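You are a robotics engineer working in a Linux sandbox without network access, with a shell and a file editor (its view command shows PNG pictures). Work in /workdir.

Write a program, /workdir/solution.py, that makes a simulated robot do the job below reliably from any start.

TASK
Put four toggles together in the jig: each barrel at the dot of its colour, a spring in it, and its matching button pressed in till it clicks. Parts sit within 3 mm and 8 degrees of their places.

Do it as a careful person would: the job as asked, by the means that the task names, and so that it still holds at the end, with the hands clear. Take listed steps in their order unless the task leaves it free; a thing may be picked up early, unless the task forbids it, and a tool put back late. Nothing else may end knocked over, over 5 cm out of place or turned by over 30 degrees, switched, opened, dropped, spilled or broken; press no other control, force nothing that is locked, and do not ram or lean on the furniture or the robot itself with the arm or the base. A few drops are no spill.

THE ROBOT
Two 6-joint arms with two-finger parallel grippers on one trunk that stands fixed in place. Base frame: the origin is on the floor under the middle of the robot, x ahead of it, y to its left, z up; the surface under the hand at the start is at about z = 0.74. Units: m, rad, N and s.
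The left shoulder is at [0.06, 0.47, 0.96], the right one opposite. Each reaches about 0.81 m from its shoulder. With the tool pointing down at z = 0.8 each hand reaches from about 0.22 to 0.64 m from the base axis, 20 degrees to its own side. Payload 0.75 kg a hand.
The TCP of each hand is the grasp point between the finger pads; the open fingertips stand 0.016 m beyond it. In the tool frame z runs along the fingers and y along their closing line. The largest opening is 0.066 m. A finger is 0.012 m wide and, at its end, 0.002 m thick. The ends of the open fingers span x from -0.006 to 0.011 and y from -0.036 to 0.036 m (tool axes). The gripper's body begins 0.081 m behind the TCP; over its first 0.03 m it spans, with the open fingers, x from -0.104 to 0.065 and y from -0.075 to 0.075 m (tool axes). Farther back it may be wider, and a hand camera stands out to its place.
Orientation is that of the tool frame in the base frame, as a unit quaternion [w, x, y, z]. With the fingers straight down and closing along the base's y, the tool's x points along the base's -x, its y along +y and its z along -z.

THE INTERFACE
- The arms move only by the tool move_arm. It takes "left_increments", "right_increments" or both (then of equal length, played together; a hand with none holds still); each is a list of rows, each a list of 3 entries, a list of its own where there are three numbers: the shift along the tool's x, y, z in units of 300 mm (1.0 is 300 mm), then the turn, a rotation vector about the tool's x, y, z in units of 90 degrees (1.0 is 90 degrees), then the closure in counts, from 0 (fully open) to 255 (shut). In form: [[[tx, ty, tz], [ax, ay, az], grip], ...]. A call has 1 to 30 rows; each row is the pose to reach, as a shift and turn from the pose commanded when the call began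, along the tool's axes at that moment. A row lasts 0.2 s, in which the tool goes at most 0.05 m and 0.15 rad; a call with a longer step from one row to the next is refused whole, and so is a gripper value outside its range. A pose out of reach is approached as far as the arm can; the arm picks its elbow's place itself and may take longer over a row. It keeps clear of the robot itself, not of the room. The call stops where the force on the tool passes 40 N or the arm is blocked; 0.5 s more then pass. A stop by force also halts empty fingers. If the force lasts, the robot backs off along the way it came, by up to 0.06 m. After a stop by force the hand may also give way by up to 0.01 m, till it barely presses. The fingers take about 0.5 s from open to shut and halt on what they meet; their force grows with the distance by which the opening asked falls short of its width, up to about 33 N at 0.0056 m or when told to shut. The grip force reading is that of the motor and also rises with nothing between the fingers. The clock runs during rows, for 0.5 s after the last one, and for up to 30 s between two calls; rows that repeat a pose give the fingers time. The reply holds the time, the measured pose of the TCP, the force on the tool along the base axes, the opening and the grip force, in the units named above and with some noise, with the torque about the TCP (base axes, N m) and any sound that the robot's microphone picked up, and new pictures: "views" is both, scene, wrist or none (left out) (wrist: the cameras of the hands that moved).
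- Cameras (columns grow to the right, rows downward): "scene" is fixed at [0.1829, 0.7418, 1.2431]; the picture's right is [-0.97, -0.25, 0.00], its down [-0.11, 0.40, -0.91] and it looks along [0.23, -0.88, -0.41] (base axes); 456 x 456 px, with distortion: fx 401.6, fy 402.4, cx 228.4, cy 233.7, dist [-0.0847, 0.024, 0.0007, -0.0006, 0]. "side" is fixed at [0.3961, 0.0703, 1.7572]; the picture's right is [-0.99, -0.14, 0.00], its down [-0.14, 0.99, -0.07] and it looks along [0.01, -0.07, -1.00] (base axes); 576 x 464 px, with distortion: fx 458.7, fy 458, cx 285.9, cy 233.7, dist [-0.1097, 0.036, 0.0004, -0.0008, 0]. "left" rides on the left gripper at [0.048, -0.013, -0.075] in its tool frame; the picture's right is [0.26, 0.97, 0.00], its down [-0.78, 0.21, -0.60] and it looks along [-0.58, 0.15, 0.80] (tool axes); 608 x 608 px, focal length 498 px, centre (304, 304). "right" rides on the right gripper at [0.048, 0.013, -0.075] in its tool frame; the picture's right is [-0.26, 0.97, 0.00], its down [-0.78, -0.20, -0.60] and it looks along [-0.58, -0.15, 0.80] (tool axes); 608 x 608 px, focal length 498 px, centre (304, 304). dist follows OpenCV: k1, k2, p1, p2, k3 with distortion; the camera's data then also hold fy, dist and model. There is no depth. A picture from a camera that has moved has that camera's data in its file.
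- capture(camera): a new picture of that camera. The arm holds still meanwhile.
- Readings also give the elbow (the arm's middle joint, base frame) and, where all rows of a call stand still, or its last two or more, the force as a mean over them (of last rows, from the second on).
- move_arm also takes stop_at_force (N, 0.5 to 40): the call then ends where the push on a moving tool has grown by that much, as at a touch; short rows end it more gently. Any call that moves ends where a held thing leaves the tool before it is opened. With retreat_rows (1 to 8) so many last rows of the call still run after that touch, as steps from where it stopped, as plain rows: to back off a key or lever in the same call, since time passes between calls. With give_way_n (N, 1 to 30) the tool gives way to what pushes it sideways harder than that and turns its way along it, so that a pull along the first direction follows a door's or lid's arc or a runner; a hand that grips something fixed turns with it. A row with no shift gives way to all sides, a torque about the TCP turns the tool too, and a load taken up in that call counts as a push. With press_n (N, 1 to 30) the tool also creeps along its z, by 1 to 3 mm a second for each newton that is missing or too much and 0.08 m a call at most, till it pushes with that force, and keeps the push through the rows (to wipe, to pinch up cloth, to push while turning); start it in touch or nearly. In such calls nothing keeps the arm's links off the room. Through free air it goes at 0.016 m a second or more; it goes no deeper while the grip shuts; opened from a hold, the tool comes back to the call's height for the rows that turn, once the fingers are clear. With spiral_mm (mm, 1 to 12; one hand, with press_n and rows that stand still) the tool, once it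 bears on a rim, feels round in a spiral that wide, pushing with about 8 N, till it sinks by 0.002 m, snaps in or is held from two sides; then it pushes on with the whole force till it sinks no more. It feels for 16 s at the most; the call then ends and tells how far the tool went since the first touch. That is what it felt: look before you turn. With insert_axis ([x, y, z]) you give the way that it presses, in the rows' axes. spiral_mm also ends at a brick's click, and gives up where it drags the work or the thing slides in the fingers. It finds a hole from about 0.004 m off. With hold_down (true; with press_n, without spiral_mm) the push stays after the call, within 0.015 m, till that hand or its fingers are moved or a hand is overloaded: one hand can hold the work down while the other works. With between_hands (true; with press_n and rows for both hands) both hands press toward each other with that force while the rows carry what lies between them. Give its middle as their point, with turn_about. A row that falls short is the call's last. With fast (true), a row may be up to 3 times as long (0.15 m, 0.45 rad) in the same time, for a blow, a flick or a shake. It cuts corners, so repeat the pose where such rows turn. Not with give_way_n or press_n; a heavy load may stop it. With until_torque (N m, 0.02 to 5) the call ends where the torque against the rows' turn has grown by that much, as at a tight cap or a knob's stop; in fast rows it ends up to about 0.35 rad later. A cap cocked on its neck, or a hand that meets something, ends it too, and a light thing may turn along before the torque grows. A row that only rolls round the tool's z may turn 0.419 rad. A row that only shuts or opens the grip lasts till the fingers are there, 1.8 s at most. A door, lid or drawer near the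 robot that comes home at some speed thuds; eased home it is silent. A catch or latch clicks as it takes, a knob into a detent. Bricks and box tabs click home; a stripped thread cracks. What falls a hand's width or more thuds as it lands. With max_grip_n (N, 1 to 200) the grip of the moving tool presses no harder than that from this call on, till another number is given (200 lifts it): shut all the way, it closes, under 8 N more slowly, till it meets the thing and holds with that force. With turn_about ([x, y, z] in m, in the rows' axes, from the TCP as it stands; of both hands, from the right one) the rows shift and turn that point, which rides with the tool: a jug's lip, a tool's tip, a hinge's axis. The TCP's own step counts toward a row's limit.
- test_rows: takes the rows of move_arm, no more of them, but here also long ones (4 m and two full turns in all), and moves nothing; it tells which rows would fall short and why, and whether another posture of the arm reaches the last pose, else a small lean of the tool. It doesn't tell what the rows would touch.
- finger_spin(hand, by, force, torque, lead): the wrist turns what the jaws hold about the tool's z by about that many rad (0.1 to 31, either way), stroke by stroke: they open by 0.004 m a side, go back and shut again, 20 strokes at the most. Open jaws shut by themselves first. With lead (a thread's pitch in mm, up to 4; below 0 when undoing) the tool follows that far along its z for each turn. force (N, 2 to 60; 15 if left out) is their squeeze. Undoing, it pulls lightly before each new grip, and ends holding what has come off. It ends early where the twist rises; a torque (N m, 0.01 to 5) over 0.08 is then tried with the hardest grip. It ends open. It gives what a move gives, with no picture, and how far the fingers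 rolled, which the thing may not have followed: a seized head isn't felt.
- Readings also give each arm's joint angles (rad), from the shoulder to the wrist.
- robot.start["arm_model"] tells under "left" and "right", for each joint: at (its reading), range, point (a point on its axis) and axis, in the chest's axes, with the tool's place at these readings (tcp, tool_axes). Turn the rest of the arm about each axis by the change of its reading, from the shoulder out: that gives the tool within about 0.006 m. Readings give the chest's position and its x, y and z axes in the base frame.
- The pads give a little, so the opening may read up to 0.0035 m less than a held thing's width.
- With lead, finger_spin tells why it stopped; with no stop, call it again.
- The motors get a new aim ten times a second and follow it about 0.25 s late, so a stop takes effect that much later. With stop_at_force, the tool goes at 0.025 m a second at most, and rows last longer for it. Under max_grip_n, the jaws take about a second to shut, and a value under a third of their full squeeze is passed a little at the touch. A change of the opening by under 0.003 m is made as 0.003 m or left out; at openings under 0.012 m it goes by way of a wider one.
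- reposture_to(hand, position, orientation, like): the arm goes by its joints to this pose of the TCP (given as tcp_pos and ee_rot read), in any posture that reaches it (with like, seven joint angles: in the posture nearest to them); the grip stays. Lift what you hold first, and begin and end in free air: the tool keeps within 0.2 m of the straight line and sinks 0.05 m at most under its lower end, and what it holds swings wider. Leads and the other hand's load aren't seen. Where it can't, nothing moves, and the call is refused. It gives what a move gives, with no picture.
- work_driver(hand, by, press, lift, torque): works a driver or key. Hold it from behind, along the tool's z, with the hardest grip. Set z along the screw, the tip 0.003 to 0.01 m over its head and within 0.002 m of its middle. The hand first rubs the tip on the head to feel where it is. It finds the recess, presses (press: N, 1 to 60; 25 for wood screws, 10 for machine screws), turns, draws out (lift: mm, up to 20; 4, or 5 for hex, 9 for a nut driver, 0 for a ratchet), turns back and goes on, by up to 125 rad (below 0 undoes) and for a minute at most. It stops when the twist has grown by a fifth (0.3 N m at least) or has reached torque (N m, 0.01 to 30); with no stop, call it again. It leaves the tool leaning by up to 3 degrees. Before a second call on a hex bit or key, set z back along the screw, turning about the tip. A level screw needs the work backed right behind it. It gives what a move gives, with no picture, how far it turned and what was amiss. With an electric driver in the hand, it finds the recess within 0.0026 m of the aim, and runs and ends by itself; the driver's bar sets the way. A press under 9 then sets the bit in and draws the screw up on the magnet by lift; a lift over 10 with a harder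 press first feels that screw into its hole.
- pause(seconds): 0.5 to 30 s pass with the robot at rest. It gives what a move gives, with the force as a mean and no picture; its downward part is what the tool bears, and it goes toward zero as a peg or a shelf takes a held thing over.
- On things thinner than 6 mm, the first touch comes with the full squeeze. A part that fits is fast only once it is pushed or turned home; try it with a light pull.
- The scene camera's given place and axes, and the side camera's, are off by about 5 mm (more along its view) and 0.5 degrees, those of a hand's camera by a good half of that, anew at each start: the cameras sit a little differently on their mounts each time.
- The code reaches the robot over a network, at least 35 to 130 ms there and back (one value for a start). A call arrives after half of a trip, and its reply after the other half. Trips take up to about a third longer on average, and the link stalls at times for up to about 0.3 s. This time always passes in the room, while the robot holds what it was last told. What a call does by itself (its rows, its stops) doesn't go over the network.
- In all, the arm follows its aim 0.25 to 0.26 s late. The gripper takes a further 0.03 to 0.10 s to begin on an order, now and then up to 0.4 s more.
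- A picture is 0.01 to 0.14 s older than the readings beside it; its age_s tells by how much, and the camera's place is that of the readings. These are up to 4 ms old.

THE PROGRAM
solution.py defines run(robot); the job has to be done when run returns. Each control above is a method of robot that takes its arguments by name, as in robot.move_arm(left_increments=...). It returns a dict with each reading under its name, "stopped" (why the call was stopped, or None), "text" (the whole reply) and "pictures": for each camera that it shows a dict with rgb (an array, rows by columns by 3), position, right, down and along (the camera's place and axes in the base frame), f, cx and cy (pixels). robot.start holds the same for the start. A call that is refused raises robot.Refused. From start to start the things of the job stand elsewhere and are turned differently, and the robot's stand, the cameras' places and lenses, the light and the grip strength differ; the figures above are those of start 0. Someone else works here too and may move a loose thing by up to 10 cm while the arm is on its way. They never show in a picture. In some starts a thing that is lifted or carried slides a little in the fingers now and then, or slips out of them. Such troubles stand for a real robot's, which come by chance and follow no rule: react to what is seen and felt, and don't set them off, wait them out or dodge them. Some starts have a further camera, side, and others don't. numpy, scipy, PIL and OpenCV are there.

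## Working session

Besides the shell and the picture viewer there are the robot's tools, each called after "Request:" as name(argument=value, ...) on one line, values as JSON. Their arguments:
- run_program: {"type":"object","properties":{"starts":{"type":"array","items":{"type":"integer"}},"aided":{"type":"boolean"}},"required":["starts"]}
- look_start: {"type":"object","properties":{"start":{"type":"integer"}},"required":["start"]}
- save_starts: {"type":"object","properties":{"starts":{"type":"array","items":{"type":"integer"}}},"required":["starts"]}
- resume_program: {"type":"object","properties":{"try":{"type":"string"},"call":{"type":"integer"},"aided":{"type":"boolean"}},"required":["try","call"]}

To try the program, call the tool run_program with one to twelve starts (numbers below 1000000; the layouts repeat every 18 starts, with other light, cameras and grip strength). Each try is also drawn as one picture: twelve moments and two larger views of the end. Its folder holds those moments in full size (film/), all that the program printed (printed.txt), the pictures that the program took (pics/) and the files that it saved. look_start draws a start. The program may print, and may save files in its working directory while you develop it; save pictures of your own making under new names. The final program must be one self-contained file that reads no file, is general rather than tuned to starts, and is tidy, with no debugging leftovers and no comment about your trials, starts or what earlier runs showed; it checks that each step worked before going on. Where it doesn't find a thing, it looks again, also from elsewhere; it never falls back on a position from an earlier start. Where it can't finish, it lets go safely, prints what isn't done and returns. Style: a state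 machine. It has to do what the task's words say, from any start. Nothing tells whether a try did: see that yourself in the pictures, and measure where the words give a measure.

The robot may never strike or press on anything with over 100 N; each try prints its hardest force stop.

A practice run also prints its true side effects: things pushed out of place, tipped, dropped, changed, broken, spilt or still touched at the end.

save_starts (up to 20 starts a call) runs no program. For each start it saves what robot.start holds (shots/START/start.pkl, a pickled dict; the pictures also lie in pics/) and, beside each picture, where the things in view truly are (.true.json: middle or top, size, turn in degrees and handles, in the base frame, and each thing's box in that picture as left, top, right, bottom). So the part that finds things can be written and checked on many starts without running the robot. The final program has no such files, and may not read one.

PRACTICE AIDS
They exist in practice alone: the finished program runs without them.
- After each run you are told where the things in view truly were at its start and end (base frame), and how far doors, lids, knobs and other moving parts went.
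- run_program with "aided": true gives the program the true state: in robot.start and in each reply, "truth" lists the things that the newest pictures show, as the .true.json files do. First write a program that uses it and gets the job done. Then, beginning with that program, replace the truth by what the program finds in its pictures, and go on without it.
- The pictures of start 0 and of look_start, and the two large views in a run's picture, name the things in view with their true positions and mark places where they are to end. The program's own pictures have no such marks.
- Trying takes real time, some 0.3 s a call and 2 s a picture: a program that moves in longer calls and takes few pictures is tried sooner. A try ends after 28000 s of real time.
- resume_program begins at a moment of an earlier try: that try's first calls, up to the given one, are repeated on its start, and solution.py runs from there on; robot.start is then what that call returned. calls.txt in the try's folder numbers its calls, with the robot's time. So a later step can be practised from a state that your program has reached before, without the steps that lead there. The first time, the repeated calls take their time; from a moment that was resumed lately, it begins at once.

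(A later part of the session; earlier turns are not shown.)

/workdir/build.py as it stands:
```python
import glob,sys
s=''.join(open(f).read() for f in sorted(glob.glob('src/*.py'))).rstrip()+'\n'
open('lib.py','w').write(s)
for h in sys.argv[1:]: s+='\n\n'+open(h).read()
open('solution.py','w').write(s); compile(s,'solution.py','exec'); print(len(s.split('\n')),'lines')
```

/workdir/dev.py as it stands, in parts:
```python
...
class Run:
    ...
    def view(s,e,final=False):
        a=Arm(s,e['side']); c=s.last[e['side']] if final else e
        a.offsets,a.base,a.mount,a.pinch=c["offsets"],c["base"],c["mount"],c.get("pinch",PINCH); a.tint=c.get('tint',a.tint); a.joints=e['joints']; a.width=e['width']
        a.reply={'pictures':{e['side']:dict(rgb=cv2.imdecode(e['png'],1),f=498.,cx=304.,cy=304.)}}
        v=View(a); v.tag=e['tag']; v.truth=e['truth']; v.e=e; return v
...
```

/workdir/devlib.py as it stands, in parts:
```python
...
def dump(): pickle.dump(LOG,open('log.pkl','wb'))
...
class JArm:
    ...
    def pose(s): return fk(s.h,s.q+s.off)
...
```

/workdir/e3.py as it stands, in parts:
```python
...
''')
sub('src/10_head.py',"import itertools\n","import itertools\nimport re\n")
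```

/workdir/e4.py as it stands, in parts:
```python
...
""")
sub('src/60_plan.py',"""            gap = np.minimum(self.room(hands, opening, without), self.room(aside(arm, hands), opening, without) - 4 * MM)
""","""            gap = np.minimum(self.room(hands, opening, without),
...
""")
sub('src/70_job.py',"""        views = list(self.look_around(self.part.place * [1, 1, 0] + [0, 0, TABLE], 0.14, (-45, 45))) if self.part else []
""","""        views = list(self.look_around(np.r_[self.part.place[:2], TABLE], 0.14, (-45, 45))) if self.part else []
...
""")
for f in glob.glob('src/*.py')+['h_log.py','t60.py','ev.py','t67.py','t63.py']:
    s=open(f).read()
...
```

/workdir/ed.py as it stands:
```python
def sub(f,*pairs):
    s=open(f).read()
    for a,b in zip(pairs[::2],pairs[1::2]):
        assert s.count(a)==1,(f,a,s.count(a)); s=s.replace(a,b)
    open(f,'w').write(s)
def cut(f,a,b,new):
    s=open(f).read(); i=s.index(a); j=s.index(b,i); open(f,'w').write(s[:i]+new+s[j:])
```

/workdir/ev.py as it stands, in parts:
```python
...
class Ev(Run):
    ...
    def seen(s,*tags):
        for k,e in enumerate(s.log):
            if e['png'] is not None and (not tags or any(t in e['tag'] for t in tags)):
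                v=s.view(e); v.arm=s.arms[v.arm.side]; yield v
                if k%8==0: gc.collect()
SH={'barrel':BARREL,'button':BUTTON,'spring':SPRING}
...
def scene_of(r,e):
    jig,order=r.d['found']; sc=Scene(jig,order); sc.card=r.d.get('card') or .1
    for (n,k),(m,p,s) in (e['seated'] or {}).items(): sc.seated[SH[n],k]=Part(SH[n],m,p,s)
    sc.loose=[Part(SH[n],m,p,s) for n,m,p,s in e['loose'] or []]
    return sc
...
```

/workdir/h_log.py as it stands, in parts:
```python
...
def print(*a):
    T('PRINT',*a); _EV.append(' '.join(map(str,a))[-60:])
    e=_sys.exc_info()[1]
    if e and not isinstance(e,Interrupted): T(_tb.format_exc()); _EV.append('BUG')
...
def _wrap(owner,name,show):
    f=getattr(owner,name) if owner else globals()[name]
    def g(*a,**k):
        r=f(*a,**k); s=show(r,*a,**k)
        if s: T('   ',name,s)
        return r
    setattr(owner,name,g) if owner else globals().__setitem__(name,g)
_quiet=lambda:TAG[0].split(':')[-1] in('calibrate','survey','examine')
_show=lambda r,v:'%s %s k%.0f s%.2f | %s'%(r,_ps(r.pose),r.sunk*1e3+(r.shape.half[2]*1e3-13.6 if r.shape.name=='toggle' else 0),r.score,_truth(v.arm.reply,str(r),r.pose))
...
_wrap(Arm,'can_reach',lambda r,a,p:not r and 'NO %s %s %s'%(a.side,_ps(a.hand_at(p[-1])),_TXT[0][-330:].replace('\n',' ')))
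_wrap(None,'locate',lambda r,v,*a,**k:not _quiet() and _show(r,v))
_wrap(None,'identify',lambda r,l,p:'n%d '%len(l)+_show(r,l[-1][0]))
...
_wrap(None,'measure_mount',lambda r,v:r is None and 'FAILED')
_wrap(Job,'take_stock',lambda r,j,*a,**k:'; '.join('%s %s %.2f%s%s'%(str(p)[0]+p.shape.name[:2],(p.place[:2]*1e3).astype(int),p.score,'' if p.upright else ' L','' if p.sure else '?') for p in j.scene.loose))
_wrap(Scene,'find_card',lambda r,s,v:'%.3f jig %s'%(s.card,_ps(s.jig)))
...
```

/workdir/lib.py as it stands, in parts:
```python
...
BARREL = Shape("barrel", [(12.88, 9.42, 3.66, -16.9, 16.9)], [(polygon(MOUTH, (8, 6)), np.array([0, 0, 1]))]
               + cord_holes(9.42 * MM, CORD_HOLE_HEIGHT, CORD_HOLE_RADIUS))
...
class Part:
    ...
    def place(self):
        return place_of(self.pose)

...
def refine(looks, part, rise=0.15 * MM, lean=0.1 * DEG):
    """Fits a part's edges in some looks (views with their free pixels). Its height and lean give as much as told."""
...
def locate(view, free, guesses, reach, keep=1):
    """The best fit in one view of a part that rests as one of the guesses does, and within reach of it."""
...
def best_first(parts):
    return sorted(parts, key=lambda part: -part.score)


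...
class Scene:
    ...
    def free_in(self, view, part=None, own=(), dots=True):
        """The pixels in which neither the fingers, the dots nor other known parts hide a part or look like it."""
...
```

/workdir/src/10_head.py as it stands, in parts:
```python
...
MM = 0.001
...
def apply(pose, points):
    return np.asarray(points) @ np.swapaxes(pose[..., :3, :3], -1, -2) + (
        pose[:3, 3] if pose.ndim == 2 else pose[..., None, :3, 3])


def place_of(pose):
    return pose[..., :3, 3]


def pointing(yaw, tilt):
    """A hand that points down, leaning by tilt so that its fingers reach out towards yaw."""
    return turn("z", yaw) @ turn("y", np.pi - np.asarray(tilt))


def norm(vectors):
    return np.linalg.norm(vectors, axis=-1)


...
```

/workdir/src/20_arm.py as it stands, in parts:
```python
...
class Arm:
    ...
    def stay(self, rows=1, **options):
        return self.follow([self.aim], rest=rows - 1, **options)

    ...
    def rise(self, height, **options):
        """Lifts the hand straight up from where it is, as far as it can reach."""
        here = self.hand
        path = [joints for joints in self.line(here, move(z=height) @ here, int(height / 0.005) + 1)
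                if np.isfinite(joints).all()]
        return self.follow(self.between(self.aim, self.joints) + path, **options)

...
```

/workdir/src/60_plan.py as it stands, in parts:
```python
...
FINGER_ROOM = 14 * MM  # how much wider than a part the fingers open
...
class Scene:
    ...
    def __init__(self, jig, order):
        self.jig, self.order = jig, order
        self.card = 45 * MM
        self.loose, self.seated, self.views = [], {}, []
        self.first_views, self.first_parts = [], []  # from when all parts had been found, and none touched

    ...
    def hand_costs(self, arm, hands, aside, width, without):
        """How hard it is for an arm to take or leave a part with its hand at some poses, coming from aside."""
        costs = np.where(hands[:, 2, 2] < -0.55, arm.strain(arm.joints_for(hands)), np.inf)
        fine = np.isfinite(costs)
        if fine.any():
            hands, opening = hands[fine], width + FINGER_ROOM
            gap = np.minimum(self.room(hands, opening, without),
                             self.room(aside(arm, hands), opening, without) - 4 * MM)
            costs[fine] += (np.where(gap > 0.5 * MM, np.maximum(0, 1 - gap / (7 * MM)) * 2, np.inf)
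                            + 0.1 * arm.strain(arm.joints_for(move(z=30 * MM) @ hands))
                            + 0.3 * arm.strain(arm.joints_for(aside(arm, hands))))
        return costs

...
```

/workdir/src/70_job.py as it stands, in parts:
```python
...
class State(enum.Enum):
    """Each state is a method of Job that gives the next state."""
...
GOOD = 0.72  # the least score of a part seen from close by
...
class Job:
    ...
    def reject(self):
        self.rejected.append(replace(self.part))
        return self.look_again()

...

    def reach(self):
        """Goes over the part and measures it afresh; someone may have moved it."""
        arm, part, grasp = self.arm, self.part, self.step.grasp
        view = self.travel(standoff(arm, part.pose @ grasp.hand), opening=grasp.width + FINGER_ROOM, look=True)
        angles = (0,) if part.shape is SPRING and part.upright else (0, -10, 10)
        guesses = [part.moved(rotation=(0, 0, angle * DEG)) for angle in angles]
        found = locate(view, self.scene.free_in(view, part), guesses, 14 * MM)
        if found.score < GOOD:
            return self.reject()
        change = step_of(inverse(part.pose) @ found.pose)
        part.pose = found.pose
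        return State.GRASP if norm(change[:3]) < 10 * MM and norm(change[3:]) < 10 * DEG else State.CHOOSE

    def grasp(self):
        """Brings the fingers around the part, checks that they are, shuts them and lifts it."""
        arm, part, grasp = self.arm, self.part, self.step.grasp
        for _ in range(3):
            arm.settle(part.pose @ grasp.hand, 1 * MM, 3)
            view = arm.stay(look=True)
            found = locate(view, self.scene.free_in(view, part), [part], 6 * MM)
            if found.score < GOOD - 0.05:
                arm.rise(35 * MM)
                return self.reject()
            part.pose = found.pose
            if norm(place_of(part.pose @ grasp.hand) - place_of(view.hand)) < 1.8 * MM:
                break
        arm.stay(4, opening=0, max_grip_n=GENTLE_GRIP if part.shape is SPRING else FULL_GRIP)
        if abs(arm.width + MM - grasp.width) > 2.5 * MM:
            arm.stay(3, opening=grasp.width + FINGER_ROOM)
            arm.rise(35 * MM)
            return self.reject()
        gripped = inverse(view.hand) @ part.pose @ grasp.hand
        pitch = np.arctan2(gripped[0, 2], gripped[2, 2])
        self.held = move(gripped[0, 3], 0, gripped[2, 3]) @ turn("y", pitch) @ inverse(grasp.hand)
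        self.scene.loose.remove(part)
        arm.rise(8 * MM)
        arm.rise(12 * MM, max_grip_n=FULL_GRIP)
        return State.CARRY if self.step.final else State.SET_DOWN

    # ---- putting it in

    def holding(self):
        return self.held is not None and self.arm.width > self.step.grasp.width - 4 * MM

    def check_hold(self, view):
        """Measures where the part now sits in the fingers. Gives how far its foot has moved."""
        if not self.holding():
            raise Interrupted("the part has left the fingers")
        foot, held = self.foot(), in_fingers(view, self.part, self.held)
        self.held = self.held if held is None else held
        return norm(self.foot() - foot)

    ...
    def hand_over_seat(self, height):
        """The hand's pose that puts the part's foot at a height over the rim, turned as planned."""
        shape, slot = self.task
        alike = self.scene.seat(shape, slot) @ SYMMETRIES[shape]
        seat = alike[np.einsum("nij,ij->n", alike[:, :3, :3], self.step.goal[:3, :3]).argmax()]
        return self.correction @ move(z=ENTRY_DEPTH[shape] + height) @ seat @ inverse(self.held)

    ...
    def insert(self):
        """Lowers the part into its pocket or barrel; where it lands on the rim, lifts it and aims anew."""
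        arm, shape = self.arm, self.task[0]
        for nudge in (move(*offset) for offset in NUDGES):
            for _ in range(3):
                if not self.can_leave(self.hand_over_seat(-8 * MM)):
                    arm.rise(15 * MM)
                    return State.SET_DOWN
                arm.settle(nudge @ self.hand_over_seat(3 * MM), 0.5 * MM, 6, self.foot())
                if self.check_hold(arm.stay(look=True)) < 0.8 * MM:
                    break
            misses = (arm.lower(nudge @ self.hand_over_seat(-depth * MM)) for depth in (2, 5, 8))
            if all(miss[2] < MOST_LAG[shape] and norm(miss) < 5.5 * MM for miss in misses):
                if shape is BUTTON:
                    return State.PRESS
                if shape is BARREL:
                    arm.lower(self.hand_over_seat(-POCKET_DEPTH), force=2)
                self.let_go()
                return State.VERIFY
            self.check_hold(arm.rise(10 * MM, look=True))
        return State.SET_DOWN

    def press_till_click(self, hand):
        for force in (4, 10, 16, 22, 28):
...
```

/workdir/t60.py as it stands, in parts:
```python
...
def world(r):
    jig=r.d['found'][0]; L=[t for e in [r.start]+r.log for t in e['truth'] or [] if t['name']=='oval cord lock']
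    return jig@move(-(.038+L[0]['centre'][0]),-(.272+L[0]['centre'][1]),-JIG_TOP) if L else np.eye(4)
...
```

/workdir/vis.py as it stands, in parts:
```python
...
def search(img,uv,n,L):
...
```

View /workdir/pics/a.png

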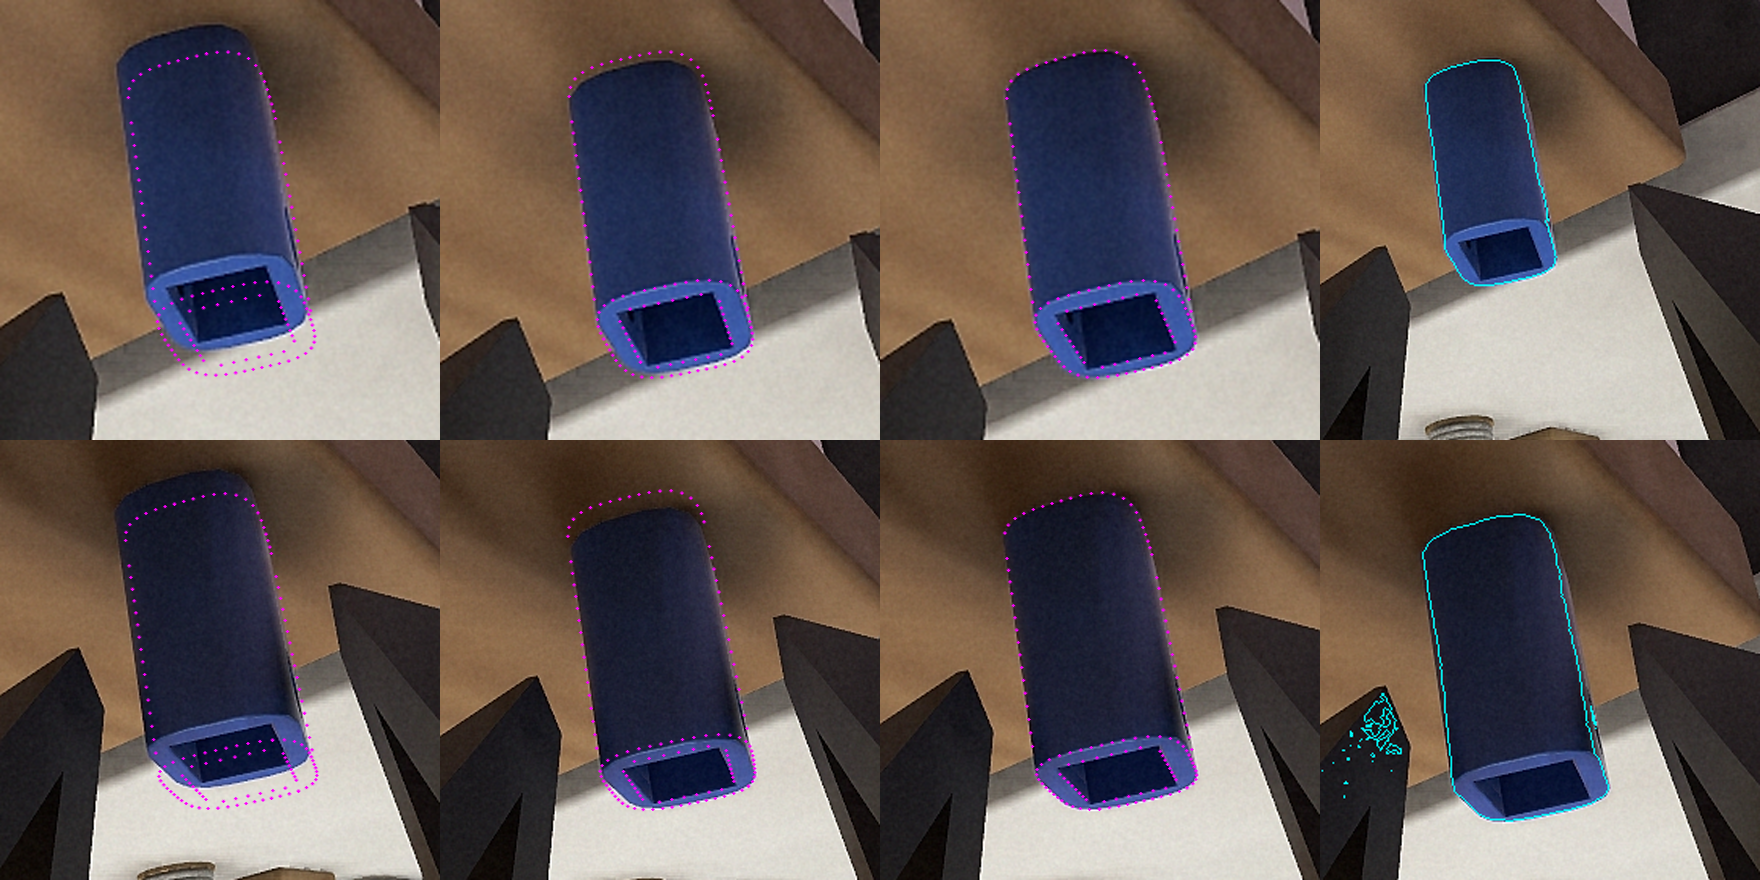

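```bash
cd /workdir && cat > t71.py <<'E'
from t60 import *
import os
O=[]
for name in sorted(os.listdir('runs')):
    if name<'016' or not os.path.exists(f'runs/{name}/log.pkl'): continue
    r=Run(name)
    if not r.d['found']: continue
    W=world(r); seen=set()
    for e in r.log:
        if e['png'] is not None and e['tag'].endswith(':reach') and e['tag'][:2]!='sp' and e['tag'] not in seen and e['truth']:
            seen.add(e['tag']); v=r.view(e); n,m,P,sunk=e['part']; p=Part(SH[n],m,P,sunk); sc=scene_of(r,e)
            sc.loose=[q for q in sc.loose if norm(q.place-p.place)>1e-4]; free=sc.free_in(v,p)
            f=locate(v,free,[p],14*MM)
            if f.score<.6: continue
            g=refine([(v,free)],f,3*MM); t=[t for t in e['truth'] if t['name']==f'{m} toggle {n}']
            if not t: continue
            c=apply(W,t[0]['centre'])
            O.append((name,n,e['side'],*c[:2],(g.place[2]-p.place[2])*1e3,f.score,g.score,*(f.place-c)[:2]*1e3,*(g.place-c)[:2]*1e3,*e['joints']))
    del r; gc.collect()
pickle.dump(O,open('zerr.pkl','wb'))
for n in('barrel','button'):
    for s in('left','right'):
        A=np.array([o[3:] for o in O if o[1]==n and o[2]==s]); 
        if len(A): print(n,s,len(A),'dz mean %.2f sd %.2f'%(A[:,2].mean(),A[:,2].std()),'xy tight %.2f free %.2f'%(np.sqrt((A[:,5:7]**2).sum(1).mean()),np.sqrt((A[:,7:9]**2).sum(1).mean())),'score min %.2f %.2f'%(A[:,3].min(),A[:,4].min()))
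for o in O:
    if abs(o[5])>1.8 or o[7]-o[6]>.04: print(o[0],o[1],o[2],np.round(o[3:12],2))
E
timeout 570 python3 t71.py
```

```text
barrel left 72 dz mean 0.22 sd 0.49 xy tight 1.12 free 1.03 score min 0.86 0.88
barrel right 90 dz mean -0.72 sd 0.95 xy tight 1.46 free 0.84 score min 0.75 0.87
button left 18 dz mean 1.72 sd 1.06 xy tight 1.27 free 2.48 score min 0.80 0.82
button right 91 dz mean 2.87 sd 0.70 xy tight 0.91 free 1.74 score min 0.77 0.81
016_start10 button right [ 0.38 -0.24  3.81  0.84  0.91 -0.03  0.59 -1.92  0.47]
016_start10 button right [ 0.42 -0.19  3.24  0.82  0.92 -0.57 -0.8   0.16 -4.79]
016_start10 button right [ 0.37 -0.19  3.56  0.82  0.9   0.44  0.2  -2.12  0.2 ]
016_start10 button right [ 0.42 -0.23  3.08  0.86  0.88  0.26  0.7  -1.57  0.63]
016_start11 button right [ 0.39 -0.19  3.13  0.82  0.89  1.14  0.15 -1.37  0.53]
016_start11 button right [ 0.34 -0.19  3.5   0.8   0.86  1.31 -0.53 -0.54  0.28]
016_start11 button right [ 0.39 -0.24  3.25  0.81  0.86  1.88  0.36  0.15  1.27]
016_start12 barrel right [ 0.31  0.05 -1.79  0.89  0.94 -1.76  0.37 -0.65  0.19]
016_start12 button right [ 0.35 -0.28  2.56  0.84  0.83  0.13  0.59  0.14 -1.78]
016_start12 button right [ 0.39 -0.23  2.37  0.85  0.88 -0.22 -0.16 -1.65 -0.15]
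016_start12 button right [ 0.34 -0.23  2.8   0.86  0.86  0.31 -0.51 -1.26 -0.38]
016_start12 button right [ 0.4  -0.28  2.88  0.84  0.87  0.53 -0.56 -1.08 -0.65]
016_start13 barrel right [ 0.54  0.   -1.63  0.84  0.92 -2.1  -0.37 -0.66 -0.09]
016_start13 button right [ 0.34 -0.35  3.71  0.83  0.87  0.33 -0.48  0.75 -3.76]
016_start13 button right [ 0.38 -0.3   3.38  0.83  0.87  0.7  -0.31 -1.24 -0.31]
016_start13 button right [ 0.33 -0.31  3.97  0.82  0.85  0.75 -0.08 -1.13  0.02]
016_start13 button right [ 0.39 -0.34  3.62  0.83  0.87  1.07 -0.18 -0.76 -0.08]
016_start14 button left [ 0.35 -0.1   2.14  0.85  0.89  0.29  0.21 -1.63  0.76]
016_start14 button left [ 0.3  -0.08  2.06  0.88  0.87 -0.1   0.08 -1.51  0.36]
016_start14 button right [ 0.33 -0.14  3.06  0.85  0.88  2.19  0.38  0.37  1.67]
016_start7 barrel right [ 0.41  0.03 -1.59  0.9   0.95 -1.64 -0.93 -0.61 -0.51]
016_start7 barrel right [ 0.46  0.01 -1.96  0.85  0.95 -1.93 -0.24 -0.38 -0.73]
016_start7 button right [ 0.36 -0.34  2.73  0.82  0.85  0.38 -0.54  2.51 -0.92]
016_start7 button right [ 0.41 -0.29  2.78  0.85  0.88  1.02 -0.3  -0.54 -0.03]
016_start7 button right [ 0.36 -0.29  4.28  0.84  0.89  0.89 -0.28 -1.08  0.05]
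016_start7 button right [ 0.41 -0.34  3.95  0.84  0.88  0.22  0.05 -1.57  0.27]
017_start16 button right [ 0.24 -0.2   3.7   0.81  0.87  0.16  1.01  0.87 -4.  ]
017_start16 button left [ 0.27 -0.14  4.34  0.81  0.91  0.42 -1.37 -0.79  3.66]
017_start16 button right [ 0.23 -0.15  4.19  0.77  0.82  1.34 -0.36 -0.28 -0.19]
017_start16 button right [ 0.29 -0.19  3.41  0.81  0.87  0.51 -0.61 -1.17 -0.73]
017_start17 button right [ 0.4  -0.3   2.2   0.87  0.87  0.36 -0.02 -0.93  1.04]
017_start909 barrel right [ 0.36  0.05  1.02  0.86  0.9  -1.1   1.27 -0.67  0.7 ]
017_start909 button right [ 0.37 -0.34  2.33  0.86  0.86 -0.08 -0.04  1.52 -1.3 ]
017_start909 button right [ 0.43 -0.31  2.42  0.83  0.87 -0.37  0.09 -1.45  0.91]
017_start909 button right [ 0.38 -0.3   3.19  0.84  0.85  0.32  0.16 -1.08  1.46]
017_start909 button right [ 0.41 -0.36  2.35  0.82  0.84 -0.44 -0.2  -1.51  0.75]
017_start914 button left [ 0.3  -0.08  2.62  0.83  0.86 -0.35  0.28 -2.18  0.31]
017_start917 button right [ 0.4  -0.3   1.83  0.87  0.87  0.56 -0.15 -0.7   0.67]
017_start917 button right [ 0.41 -0.26  2.06  0.87  0.85 -0.25  0.46 -1.35  1.21]
017_start917 button right [ 0.44 -0.32  2.12  0.84  0.87  0.08 -0.04 -0.87  0.74]
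017_start919 button right [ 0.38 -0.15  1.83  0.88  0.89  0.48 -0.33 -1.06  0.92]
019_start0 button right [ 0.4  -0.19  2.78  0.86  0.86  1.22 -0.75  0.03  0.28]
019_start0 button right [ 0.46 -0.17  2.99  0.85  0.87  1.5  -0.57 -0.01  0.75]
019_start0 button right [ 0.44 -0.21  2.82  0.86  0.86  1.92 -0.63  0.16  0.66]
019_start12 barrel right [ 0.42  0.08 -1.46  0.91  0.96 -0.66  0.07 -0.22  1.17]
019_start12 barrel right [ 0.31  0.05 -1.63  0.92  0.97 -1.68  0.16 -0.72  0.16]
019_start12 barrel right [ 0.26  0.09 -1.59  0.88  0.96 -0.21 -0.28 -0.84  0.47]
019_start12 button right [ 0.35 -0.28  2.27  0.85  0.81  0.41  1.13  0.42 -1.01]
019_start12 button right [ 0.39 -0.23  2.54  0.85  0.87 -0.27 -0.33 -1.74 -0.22]
019_start12 button right [ 0.34 -0.23  2.9   0.84  0.85  0.2  -0.71 -1.32 -0.47]
019_start12 button right [ 0.4  -0.28  2.58  0.85  0.87  0.55 -0.8  -0.82 -0.78]
019_start16 button right [ 0.24 -0.2   3.46  0.85  0.9   0.12 -0.12 -1.55  0.15]
019_start16 button left [ 0.27 -0.14  4.08  0.8   0.88 -0.19 -1.28 -1.65  3.08]
019_start16 button right [ 0.23 -0.15  3.96  0.79  0.81 -0.11  0.36 -1.58  0.54]
019_start17 button right [ 0.4  -0.3   2.4   0.88  0.89  0.09  0.07 -1.54  1.01]
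019_start17 button right [ 0.46 -0.27  2.51  0.86  0.89 -0.39  0.65 -1.76  1.58]
019_start17 button right [ 0.41 -0.26  2.65  0.86  0.86 -0.25  0.17 -1.71  1.33]
019_start17 button right [ 0.44 -0.32  2.68  0.86  0.85  0.26 -0.18 -1.1   0.73]
019_start3 button left [ 0.3  -0.14  2.07  0.84  0.9  -1.24  1.61 -1.71  3.86]
019_start3 button right [ 0.29 -0.09  2.66  0.86  0.87  0.07 -0.61 -2.22 -0.39]
019_start7 barrel right [ 0.41  0.03 -1.69  0.91  0.95 -1.9  -0.56 -0.91 -0.07]
019_start7 barrel right [ 0.46  0.01 -1.92  0.86  0.94 -1.99 -0.53 -0.55 -1.04]
019_start7 button right [ 0.36 -0.34  1.86  0.85  0.83 -0.12  0.2  -0.23 -1.34]
019_start7 button right [ 0.41 -0.29  2.64  0.84  0.87  1.03 -0.42 -0.47 -0.11]
019_start7 button right [ 0.36 -0.29  3.79  0.85  0.89  1.02 -0.52 -0.66  0.01]
020_start7 barrel right [ 0.41  0.03 -1.73  0.91  0.96 -1.97 -0.57 -1.   -0.1 ]
020_start7 barrel right [ 0.46  0.01 -1.16  0.87  0.92 -1.27 -1.89 -0.99 -1.15]
021_start2 barrel right [ 0.32  0.05 -1.89  0.85  0.91 -0.42 -1.64  0.67 -0.98]
021_start7 barrel right [ 0.41  0.03 -1.65  0.91  0.95 -2.02 -0.64 -1.06 -0.15]
021_start7 barrel right [ 0.46  0.01 -1.78  0.88  0.95 -1.88 -0.19 -0.64 -0.61]
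022_start1 button right [ 0.38 -0.15  1.96  0.86  0.85  0.68 -0.48 -1.03  0.96]
022_start12 barrel right [ 0.26  0.09 -1.41  0.9   0.95 -0.23  0.07 -0.77  0.72]
022_start12 button right [ 0.35 -0.28  4.71  0.83  0.86  0.26  0.9  -0.02 -3.39]
022_start12 button right [ 0.39 -0.23  2.49  0.85  0.9   0.07 -0.1  -1.33 -0.05]
022_start12 button right [ 0.34 -0.23  2.6   0.84  0.86  0.16 -0.67 -1.26 -0.48]
022_start12 button right [ 0.4  -0.28  2.82  0.82  0.84  0.71 -0.8  -0.95 -0.9 ]
022_start13 barrel right [ 0.36 -0.02 -0.88  0.92  0.96 -0.1   0.51  0.05  1.01]
022_start13 button right [ 0.35 -0.35  3.75  0.81  0.88 -0.31  0.63  0.15 -2.69]
022_start13 button right [ 0.38 -0.3   3.82  0.82  0.86  1.14 -0.09 -1.08  0.06]
022_start13 button right [ 0.33 -0.31  3.95  0.83  0.86  0.99 -0.11 -0.82 -0.04]
022_start17 button right [ 0.4  -0.3   1.98  0.88  0.88 -0.25 -0.02 -1.38  0.97]
022_start17 button right [ 0.46 -0.27  2.57  0.85  0.89 -0.08  0.6  -1.62  1.6 ]
022_start17 button right [ 0.41 -0.26  2.8   0.86  0.88  0.08  0.16 -1.53  1.38]
022_start17 button right [ 0.44 -0.32  2.92  0.85  0.86  0.27  0.06 -1.3   1.04]
022_start4 barrel right [ 0.3   0.17 -2.65  0.76  0.92 -1.73 -4.59  0.12 -1.74]
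022_start4 button right [ 0.41 -0.19  2.9   0.88  0.89  1.19 -0.51 -0.58  0.12]
022_start4 button right [ 0.47 -0.15  2.84  0.84  0.9   0.93 -0.04 -0.82  0.56]
022_start4 button right [ 0.42 -0.15  1.97  0.88  0.87  0.95 -0.24 -1.1   0.3 ]
022_start4 button right [ 0.46 -0.2   2.59  0.86  0.88  0.78 -0.14 -1.05  0.52]
022_start8 barrel right [ 0.42  0.07 -2.18  0.84  0.96 -1.6  -1.93 -1.09 -0.28]
022_start8 barrel right [ 0.33  0.04 -1.86  0.89  0.94 -1.18 -0.66 -0.11 -0.42]
022_start8 button right [ 0.4  -0.28  1.87  0.85  0.87  1.44 -0.39  0.03  0.93]
022_start8 button right [ 0.47 -0.26  2.38  0.86  0.88  1.01  0.02 -0.31  1.23]
022_start8 button right [ 0.43 -0.24  2.58  0.87  0.85  1.21 -0.42 -0.04  0.9 ]
022_start8 button right [ 0.44 -0.3   2.76  0.85  0.86  1.73  0.32  0.34  1.53]
023_start2000 button right [ 0.42 -0.22  3.11  0.85  0.88  0.57  0.12 -1.1  -0.37]
023_start2000 button right [ 0.44 -0.15  2.75  0.84  0.87  0.52 -0.22 -1.03 -0.55]
023_start2000 button right [ 0.39 -0.17  2.97  0.79  0.88 -0.05  0.68  1.37 -2.85]
023_start2000 button right [ 0.46 -0.2   2.65  0.86  0.85  0.23 -0.07 -1.6  -0.48]
023_start2001 button left [ 0.34 -0.09  1.61  0.82  0.88 -0.42  1.04 -0.71  2.47]
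023_start2001 button right [ 0.29 -0.09  2.75  0.87  0.87  0.37 -0.45 -1.92 -0.38]
023_start2001 button right [ 0.34 -0.13  3.36  0.82  0.85  0.83 -0.64 -1.06 -0.4 ]
023_start2002 barrel right [ 0.3   0.17 -2.93  0.75  0.93 -2.88 -5.95 -0.44 -2.02]
023_start2003 button right [ 0.35 -0.26  3.75  0.81  0.87  0.86 -0.02 -0.92 -0.37]
023_start2003 button right [ 0.37 -0.2   3.11  0.8   0.9  -0.46  0.56  0.76 -3.71]
023_start2003 button right [ 0.33 -0.22  3.27  0.82  0.85  1.06 -0.74 -1.11 -1.03]
023_start2003 button right [ 0.39 -0.24  3.03  0.83  0.83  0.84 -0.45 -0.93 -0.39]
023_start2004 button right [ 0.41 -0.2   2.76  0.9   0.87  0.46  0.45 -1.2   1.65]
023_start2004 button right [ 0.44 -0.26  2.48  0.87  0.86  0.95  0.48 -0.5   1.53]
023_start2005 barrel right [ 0.41  0.03 -2.14  0.86  0.95 -1.48 -0.54  0.08 -0.02]
023_start2005 barrel right [ 0.46  0.01 -2.04  0.85  0.95 -1.54 -0.54 -0.04 -1.03]
023_start2005 button right [ 0.36 -0.34  3.3   0.83  0.87 -0.73 -0.45  1.95 -1.5 ]
023_start2005 button right [ 0.41 -0.29  3.57  0.78  0.9   1.37 -0.25 -0.59  0.11]
023_start2005 button right [ 0.36 -0.29  4.07  0.83  0.9   0.13 -0.45 -1.74 -0.03]
023_start2005 button right [ 0.41 -0.34  3.54  0.84  0.88  0.32 -0.17 -1.3   0.19]
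```

```bash
cd /workdir && cat > e5.py <<'E'
from ed import *
sub('src/70_job.py',
"""    def reach(self):
""",'''    def measure(self, view, guesses, reach):
        """The part as a view shows it from close by.

        Far from the jig the arm's height is less sure, so the fit may let go of it. Only a barrel
        is large and sharp enough for its height to be taken from the picture.
        """
        free = self.scene.free_in(view, self.part)
        found = locate(view, free, guesses, reach)
        loose = refine([(view, free)], found, rise=3 * MM) if found.score > 0.4 else found
        if found.shape is BARREL:
            return best_first([found, loose])[0]
        return replace(found, score=max(found.score, loose.score - 0.03))

    def reach(self):
''',
"""        found = locate(view, self.scene.free_in(view, part), guesses, 14 * MM)
        if found.score < GOOD:
            return self.reject()
""","""        found = self.measure(view, guesses, 14 * MM)
        if found.score < GOOD:
            return self.give_up_grasp()
""",
"""            found = locate(view, self.scene.free_in(view, part), [part], 6 * MM)
            if found.score < GOOD - 0.05:
                arm.rise(35 * MM)
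                return self.reject()
""","""            found = self.measure(view, [part], 6 * MM)
            if found.score < GOOD - 0.05:
                return self.give_up_grasp()
""",
"""            arm.stay(3, opening=grasp.width + FINGER_ROOM)
            arm.rise(35 * MM)
            return self.reject()
""","""            return self.give_up_grasp()
""",
"""    # ---- putting it in
""",'''    def give_up_grasp(self):
        self.scene.shunned.append(self.step.start @ self.step.grasp.hand)
        self.arm.stay(3, opening=self.step.grasp.width + FINGER_ROOM)
        self.arm.rise(35 * MM)
        return self.reject()

    # ---- putting it in
''',
"""            self.check_hold(arm.rise(10 * MM, look=True))
        return State.SET_DOWN
""","""            self.check_hold(arm.rise(10 * MM, look=True))
        self.scene.shunned.append(self.step.goal @ self.step.grasp.hand)
        return State.SET_DOWN
""")
sub('src/60_plan.py',
"""        self.first_views, self.first_parts""","""        self.shunned = []  # poses of a hand that did not work
        self.first_views, self.first_parts""",
"""        fine = np.isfinite(costs)
        if fine.any():
            hands, opening""","""        for hand in self.shunned:
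            costs += 1.5 * ((norm(place_of(hands) - place_of(hand)) < 15 * MM) & (likeness(hands, hand) > 2.8))
        fine = np.isfinite(costs)
        if fine.any():
            hands, opening""")
sub('src/10_head.py',"def pointing(",'''def likeness(poses, pose):
    """How alike some poses are turned to another: 3 if just the same, 1 at right angles."""
    return (poses[..., :3, :3] * pose[:3, :3]).sum((-2, -1))


def pointing(''')
sub('src/70_job.py','''alike[np.einsum("nij,ij->n", alike[:, :3, :3], self.step.goal[:3, :3]).argmax()]''','alike[likeness(alike, self.step.goal).argmax()]')
sub('h_log.py',"_wrap(Job,'take_stock'","_wrap(Job,'measure',lambda r,j,v,*a:_show(r,v))\n_wrap(Job,'take_stock'","not _quiet() and _show(r,v))","not _quiet() and TAG[0].split(':')[-1] not in('reach','grasp') and _show(r,v))")
E
python3 e5.py; python3 build.py h_log.py; awk 'length>120{print FILENAME":"FNR": "length": "$0}' src/*.py
cat > st.py <<'E'
# short statistics of the traces of runs
import re,sys,glob,collections,numpy as np
for d in sorted(x for a in sys.argv[1:] for x in glob.glob(f'runs/{a}*')):
    S=collections.defaultdict(list); tag=''; no=0; ins=collections.Counter(); Fm=0; big=[]
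    for l in open(d+'/trace.txt'):
        if ' call ' in l and l[0]!=' ': tag=l.split()[0]
        k=tag[:2]+tag.split(':')[-1][:3]; m=re.search(r' s(\d\.\d\d) ',l)
        if m and ('measure' in l or 'locate' in l and tag.endswith(('verify','inspect','carry'))): S[k].append(float(m[1]))
        if 'can_reach' in l: no+=1
        if 'lower' in l:
            Fm=max(Fm,max(abs(float(x)) for x in re.findall(r'-?[\d.]+',l.split('force')[1])))
            if tag.endswith('insert'): ins[tag[:3]]+=1
        if 'in_fingers' in l:
            m=re.search(r'err\[(.*?)\]',l)
            if 'NONE' in l: big.append(tag[:3]+'N')
            elif m and np.hypot(*map(float,m[1].split()[:2]))>2.6: big.append(tag[:3])
    print(d[5:],' '.join('%s%.2f'%(k,min(v)) for k,v in S.items() if min(v)<.82),'NO',no,'F%.0f'%Fm,{k:v for k,v in ins.items() if v>4},' '.join(big))
E
python3 st.py 023
```

```text
1932 lines
023_start2000  NO 2 F15 {'ba1': 10, 'ba2': 6, 'ba3': 7, 'bu3': 5} 
023_start2001  NO 0 F14 {'ba2': 7} ba0 ba0 ba1 ba1 ba2 ba2 ba2 ba2 ba3 ba3 sp0 sp0 sp0 sp1 sp1 sp1 sp2 sp2 sp3 sp3 bu0 bu0 bu1 bu1 bu2 bu2 bu3 bu3
023_start2002  NO 0 F8 {'ba0': 6} ba2
023_start2003  NO 6 F14 {'ba0': 12, 'bu0': 5} 
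023_start2004  NO 0 F14 {} 
023_start2005  NO 0 F13 {} ba0 ba0 ba1 ba1 ba2 ba2 ba3 ba3 sp0 sp0 sp0 sp1 sp1 sp2 sp2 sp3 sp3 sp3 bu0 bu0 bu1 bu1 bu2 bu2 bu3 bu3
```

Request:
run_program(starts=[2002,2006,2007,2008,2009,2010], aided=true)

```text
start 2002: the program ran to its end; ended at 965 s after 498 calls; force stops 0; side effects: none; picture: runs/024_start2002/film.png
truly, at the start (base frame, m): red toggle barrel middle [0.387, 0.147, 0.757], turned -52.0 degrees; toggle spring middle [0.349, 0.054, 0.753], turned -57.0 degrees; yellow toggle barrel middle [0.382, 0.203, 0.757], turned -62.0 degrees; toggle spring middle [0.368, 0.023, 0.753], turned -57.0 degrees; green toggle barrel middle [0.465, 0.119, 0.757], turned -119.0 degrees; toggle spring middle [0.388, -0.007, 0.753], turned -57.0 degrees; blue toggle barrel middle [0.302, 0.173, 0.757], turned -114.0 degrees; toggle spring middle [0.407, -0.037, 0.753], turned -57.0 degrees; red toggle button middle [0.409, -0.195, 0.759], turned -99.0 degrees; yellow toggle button middle [0.464, -0.155, 0.759], turned -99.0 degrees; green toggle button middle [0.416, -0.148, 0.759], turned -99.0 degrees; blue toggle button middle [0.457, -0.202, 0.759], turned -99.0 degrees; button holder middle [0.436, -0.175, 0.745], turned -99.0 degrees; spring holder middle [0.378, 0.008, 0.744], turned -57.0 degrees; white cord reel middle [0.468, 0.37, 0.761], turned -90.0 degrees; strap buckle middle [0.36, -0.282, 0.746], turned -82.0 degrees
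truly, at the end (base frame, m): red toggle barrel middle [0.539, 0.069, 0.765], turned -89.0 degrees; yellow toggle barrel middle [0.537, 0.016, 0.765], turned 91.0 degrees; green toggle barrel middle [0.537, -0.036, 0.765], turned 90.0 degrees; blue toggle barrel middle [0.537, -0.089, 0.765], turned -90.0 degrees; red toggle button middle [0.324, -0.107, 0.75], turned -73.0 degrees; yellow toggle button middle [0.464, -0.155, 0.759], turned -99.0 degrees; green toggle button middle [0.416, -0.148, 0.759], turned -99.0 degrees; blue toggle button middle [0.457, -0.202, 0.759], turned -99.0 degrees; button holder middle [0.436, -0.175, 0.745], turned -99.0 degrees; spring holder middle [0.378, 0.007, 0.744], turned -57.0 degrees; strap buckle middle [0.36, -0.282, 0.746], turned -82.0 degrees; oval cord lock middle [0.5, -0.282, 0.746], turned -160.0 degrees; half-round ring middle [0.43, -0.338, 0.745], turned -105.0 degrees; strap slider middle [0.57, -0.338, 0.745], turned -10.0 degrees; white cord reel middle [0.468, 0.37, 0.761], turned -90.0 degrees; bell cord end middle [0.635, -0.282, 0.747], turned 10.0 degrees
real 673 cpu 145 MB 335 ba2:set_down | bu0:set_down | bu0:survey | bu0:survey | bu0:examine | bu0:survey | bu0:examine | bu0:survey | bu0:examine | bu0:survey | LIMIT

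start 2006: the program ran to its end; ended at 774 s after 423 calls; force stops 0; side effects: none; picture: runs/024_start2006/film.png
truly, at the start (base frame, m): red toggle barrel middle [0.482, 0.031, 0.757], turned 3.0 degrees; toggle spring middle [0.432, -0.027, 0.753], turned -80.0 degrees; yellow toggle barrel middle [0.426, 0.067, 0.757], turned -7.0 degrees; toggle spring middle [0.438, -0.062, 0.753], turned -80.0 degrees; green toggle barrel middle [0.369, -0.076, 0.757], turned -117.0 degrees; toggle spring middle [0.444, -0.098, 0.753], turned -80.0 degrees; blue toggle barrel middle [0.332, 0.038, 0.757], turned -63.0 degrees; toggle spring middle [0.45, -0.133, 0.753], turned -80.0 degrees; red toggle button middle [0.402, -0.287, 0.759], turned -118.0 degrees; yellow toggle button middle [0.467, -0.267, 0.759], turned -118.0 degrees; green toggle button middle [0.424, -0.244, 0.759], turned -118.0 degrees; blue toggle button middle [0.444, -0.309, 0.759], turned -118.0 degrees; spring holder middle [0.441, -0.08, 0.744], turned -80.0 degrees; button holder middle [0.434, -0.277, 0.745], turned -118.0 degrees; strap buckle middle [0.36, -0.382, 0.746], turned -82.0 degrees; white cord reel middle [0.468, 0.27, 0.761], turned -90.0 degrees
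truly, at the end (base frame, m): red toggle barrel middle [0.538, -0.032, 0.765], turned -91.0 degrees; toggle spring middle [0.538, -0.137, 0.759], turned -45.0 degrees; yellow toggle barrel middle [0.537, -0.085, 0.765], turned -90.0 degrees; toggle spring middle [0.537, -0.084, 0.759], turned -76.0 degrees; green toggle barrel middle [0.538, -0.136, 0.765], turned -91.0 degrees; toggle spring middle [0.539, -0.187, 0.759], turned -35.0 degrees; blue toggle barrel middle [0.538, -0.187, 0.765], turned -90.0 degrees; toggle spring middle [0.539, -0.032, 0.759], turned -15.0 degrees; red toggle button middle [0.538, -0.032, 0.782], turned -91.0 degrees; yellow toggle button middle [0.537, -0.085, 0.782], turned -90.0 degrees; green toggle button middle [0.538, -0.136, 0.782], turned -91.0 degrees; blue toggle button middle [0.538, -0.187, 0.782], turned -90.0 degrees; strap buckle middle [0.36, -0.382, 0.746], turned -82.0 degrees; half-round ring middle [0.43, -0.438, 0.745], turned -105.0 degrees; sample case middle [0.43, -0.61, 0.75], turned -90.0 degrees; folded green shorts middle [0.546, 0.513, 0.763], turned -89.0 degrees
real 506 cpu 55 MB 321 All four toggles are put together.

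start 2007: the program ran to its end; ended at 839 s after 449 calls; force stops 0; side effects: none; picture: runs/024_start2007/film.png
truly, at the start (base frame, m): red toggle barrel middle [0.472, 0.015, 0.757], turned -126.0 degrees; toggle spring middle [0.376, -0.109, 0.753], turned -96.0 degrees; yellow toggle barrel middle [0.358, 0.049, 0.757], turned 44.0 degrees; toggle spring middle [0.373, -0.145, 0.753], turned -96.0 degrees; green toggle barrel middle [0.467, -0.082, 0.757], turned -80.0 degrees; toggle spring middle [0.369, -0.181, 0.753], turned -96.0 degrees; blue toggle barrel middle [0.401, -0.014, 0.757], turned 139.0 degrees; toggle spring middle [0.365, -0.216, 0.753], turned -96.0 degrees; red toggle button middle [0.369, -0.342, 0.759], turned -108.0 degrees; yellow toggle button middle [0.43, -0.312, 0.759], turned -108.0 degrees; green toggle button middle [0.384, -0.297, 0.759], turned -108.0 degrees; blue toggle button middle [0.415, -0.357, 0.759], turned -108.0 degrees; button holder middle [0.4, -0.327, 0.745], turned -108.0 degrees; strap buckle middle [0.36, -0.432, 0.746], turned -82.0 degrees; oval cord lock middle [0.5, -0.432, 0.746], turned -160.0 degrees; half-round ring middle [0.43, -0.488, 0.745], turned -105.0 degrees
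truly, at the end (base frame, m): red toggle barrel middle [0.538, -0.081, 0.765], turned -92.0 degrees; toggle spring middle [0.538, -0.082, 0.759], turned -18.0 degrees; yellow toggle barrel middle [0.539, -0.133, 0.765], turned 89.0 degrees; toggle spring middle [0.538, -0.239, 0.759], turned -67.0 degrees; green toggle barrel middle [0.539, -0.186, 0.765], turned -89.0 degrees; toggle spring middle [0.538, -0.133, 0.759], turned -105.0 degrees; blue toggle barrel middle [0.539, -0.238, 0.765], turned 90.0 degrees; toggle spring middle [0.539, -0.186, 0.759], turned -99.0 degrees; red toggle button middle [0.538, -0.081, 0.782], turned 88.0 degrees; yellow toggle button middle [0.539, -0.133, 0.782], turned -91.0 degrees; green toggle button middle [0.539, -0.186, 0.782], turned -90.0 degrees; blue toggle button middle [0.539, -0.238, 0.782], turned -89.0 degrees; strap buckle middle [0.36, -0.432, 0.746], turned -82.0 degrees; half-round ring middle [0.43, -0.488, 0.745], turned -105.0 degrees; sample case middle [0.43, -0.66, 0.75], turned -90.0 degrees; oval cord lock middle [0.5, -0.432, 0.746], turned -160.0 degrees
real 570 cpu 63 MB 325 ba2:survey | All four toggles are put together.

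start 2008: the program ran to its end; ended at 851 s after 455 calls; force stops 0; side effects: none; picture: runs/024_start2008/film.png
truly, at the start (base frame, m): red toggle barrel middle [0.528, 0.116, 0.757], turned -17.0 degrees; toggle spring middle [0.421, 0.014, 0.753], turned -80.0 degrees; yellow toggle barrel middle [0.436, 0.124, 0.757], turned 132.0 degrees; toggle spring middle [0.427, -0.022, 0.753], turned -80.0 degrees; green toggle barrel middle [0.363, 0.046, 0.757], turned -112.0 degrees; toggle spring middle [0.433, -0.057, 0.753], turned -80.0 degrees; blue toggle barrel middle [0.351, 0.113, 0.757], turned -131.0 degrees; toggle spring middle [0.439, -0.093, 0.753], turned -80.0 degrees; red toggle button middle [0.377, -0.244, 0.759], turned -80.0 degrees; yellow toggle button middle [0.416, -0.188, 0.759], turned -80.0 degrees; green toggle button middle [0.369, -0.196, 0.759], turned -80.0 degrees; blue toggle button middle [0.424, -0.236, 0.759], turned -80.0 degrees; button holder middle [0.396, -0.216, 0.745], turned -80.0 degrees; strap buckle middle [0.36, -0.332, 0.746], turned -82.0 degrees; spring holder middle [0.43, -0.039, 0.744], turned -80.0 degrees; oval cord lock middle [0.5, -0.332, 0.746], turned -160.0 degrees
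truly, at the end (base frame, m): red toggle barrel middle [0.538, 0.018, 0.765], turned 90.0 degrees; yellow toggle barrel middle [0.538, -0.033, 0.765], turned 90.0 degrees; green toggle barrel middle [0.539, -0.086, 0.765], turned -91.0 degrees; toggle spring middle [0.537, -0.034, 0.759], turned -44.0 degrees; blue toggle barrel middle [0.538, -0.138, 0.765], turned -91.0 degrees; red toggle button middle [0.538, 0.018, 0.782], turned 89.0 degrees; yellow toggle button middle [0.538, -0.033, 0.782], turned -89.0 degrees; green toggle button middle [0.539, -0.086, 0.782], turned -92.0 degrees; blue toggle button middle [0.538, -0.138, 0.782], turned -91.0 degrees; sample case middle [0.43, -0.56, 0.75], turned -90.0 degrees; half-round ring middle [0.43, -0.388, 0.745], turned -105.0 degrees; strap buckle middle [0.36, -0.332, 0.746], turned -82.0 degrees; white cord reel middle [0.468, 0.32, 0.761], turned -90.0 degrees; folded green shorts middle [0.547, 0.563, 0.763], turned -89.0 degrees; folded green shorts middle [0.533, 0.553, 0.747], turned -91.0 degrees; oval cord lock middle [0.5, -0.332, 0.746], turned -160.0 degrees
real 558 cpu 44 MB 319 bu0:set_down | All four toggles are put together.

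start 2009: the program ran to its end; ended at 867 s after 440 calls; force stops 0; side effects: none; picture: runs/024_start2009/film.png
truly, at the start (base frame, m): red toggle barrel middle [0.388, 0.123, 0.757], turned -175.0 degrees; toggle spring middle [0.325, -0.003, 0.753], turned -72.0 degrees; yellow toggle barrel middle [0.265, 0.141, 0.757], turned 109.0 degrees; toggle spring middle [0.336, -0.037, 0.753], turned -72.0 degrees; green toggle barrel middle [0.474, 0.125, 0.757], turned -48.0 degrees; toggle spring middle [0.347, -0.072, 0.753], turned -72.0 degrees; blue toggle barrel middle [0.299, 0.076, 0.757], turned -83.0 degrees; toggle spring middle [0.358, -0.106, 0.753], turned -72.0 degrees; red toggle button middle [0.337, -0.233, 0.759], turned -94.0 degrees; yellow toggle button middle [0.388, -0.189, 0.759], turned -94.0 degrees; green toggle button middle [0.34, -0.185, 0.759], turned -94.0 degrees; blue toggle button middle [0.384, -0.237, 0.759], turned -94.0 degrees; button holder middle [0.362, -0.211, 0.745], turned -94.0 degrees; strap buckle middle [0.31, -0.332, 0.746], turned -82.0 degrees; oval cord lock middle [0.45, -0.332, 0.746], turned -160.0 degrees; spring holder middle [0.341, -0.055, 0.744], turned -72.0 degrees
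truly, at the end (base frame, m): red toggle barrel middle [0.487, 0.018, 0.765], turned -89.0 degrees; toggle spring middle [0.488, -0.137, 0.759], turned -45.0 degrees; yellow toggle barrel middle [0.487, -0.035, 0.765], turned 90.0 degrees; toggle spring middle [0.487, -0.035, 0.759], turned 51.0 degrees; green toggle barrel middle [0.488, -0.085, 0.765], turned 90.0 degrees; toggle spring middle [0.487, -0.086, 0.759], turned -45.0 degrees; blue toggle barrel middle [0.488, -0.138, 0.765], turned -90.0 degrees; toggle spring middle [0.487, 0.018, 0.759], turned -104.0 degrees; red toggle button middle [0.487, 0.018, 0.782], turned 93.0 degrees; yellow toggle button middle [0.487, -0.035, 0.782], turned -91.0 degrees; green toggle button middle [0.488, -0.085, 0.782], turned -91.0 degrees; blue toggle button middle [0.488, -0.138, 0.782], turned -90.0 degrees; sample case middle [0.38, -0.56, 0.75], turned -90.0 degrees; half-round ring middle [0.38, -0.388, 0.745], turned -105.0 degrees; folded green shorts middle [0.497, 0.563, 0.763], turned -89.0 degrees; strap buckle middle [0.31, -0.332, 0.746], turned -82.0 degrees
real 561 cpu 42 MB 319 ba2:set_down | All four toggles are put together.

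start 2010: the program ran to its end; ended at 799 s after 441 calls; force stops 0; side effects: none; picture: runs/024_start2010/film.png
truly, at the start (base frame, m): red toggle barrel middle [0.415, 0.071, 0.757], turned 75.0 degrees; toggle spring middle [0.289, -0.035, 0.753], turned -85.0 degrees; yellow toggle barrel middle [0.314, 0.048, 0.757], turned -84.0 degrees; toggle spring middle [0.293, -0.071, 0.753], turned -85.0 degrees; green toggle barrel middle [0.402, -0.002, 0.757], turned -98.0 degrees; toggle spring middle [0.296, -0.107, 0.753], turned -85.0 degrees; blue toggle barrel middle [0.26, 0.086, 0.757], turned 48.0 degrees; toggle spring middle [0.3, -0.143, 0.753], turned -85.0 degrees; red toggle button middle [0.345, -0.287, 0.759], turned -82.0 degrees; yellow toggle button middle [0.386, -0.233, 0.759], turned -82.0 degrees; green toggle button middle [0.338, -0.239, 0.759], turned -82.0 degrees; blue toggle button middle [0.392, -0.28, 0.759], turned -82.0 degrees; button holder middle [0.365, -0.26, 0.745], turned -82.0 degrees; spring holder middle [0.294, -0.089, 0.744], turned -85.0 degrees; strap buckle middle [0.31, -0.382, 0.746], turned -82.0 degrees; white cord reel middle [0.418, 0.27, 0.761], turned -90.0 degrees
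truly, at the end (base frame, m): red toggle barrel middle [0.488, -0.033, 0.765], turned 92.0 degrees; toggle spring middle [0.489, -0.188, 0.759], turned -41.0 degrees; yellow toggle barrel middle [0.488, -0.084, 0.765], turned -89.0 degrees; toggle spring middle [0.488, -0.136, 0.759], turned -52.0 degrees; green toggle barrel middle [0.488, -0.136, 0.765], turned -90.0 degrees; toggle spring middle [0.488, -0.083, 0.759], turned -46.0 degrees; blue toggle barrel middle [0.488, -0.188, 0.765], turned -90.0 degrees; toggle spring middle [0.488, -0.032, 0.759], turned -100.0 degrees; red toggle button middle [0.488, -0.033, 0.782], turned -87.0 degrees; yellow toggle button middle [0.488, -0.084, 0.782], turned -89.0 degrees; green toggle button middle [0.488, -0.136, 0.782], turned -90.0 degrees; blue toggle button middle [0.488, -0.188, 0.782], turned -90.0 degrees; half-round ring middle [0.38, -0.438, 0.745], turned -105.0 degrees; sample case middle [0.38, -0.61, 0.75], turned -90.0 degrees; strap buckle middle [0.31, -0.382, 0.746], turned -82.0 degrees; folded green shorts middle [0.497, 0.513, 0.763], turned -89.0 degrees
real 517 cpu 40 MB 314 All four toggles are put together.
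```

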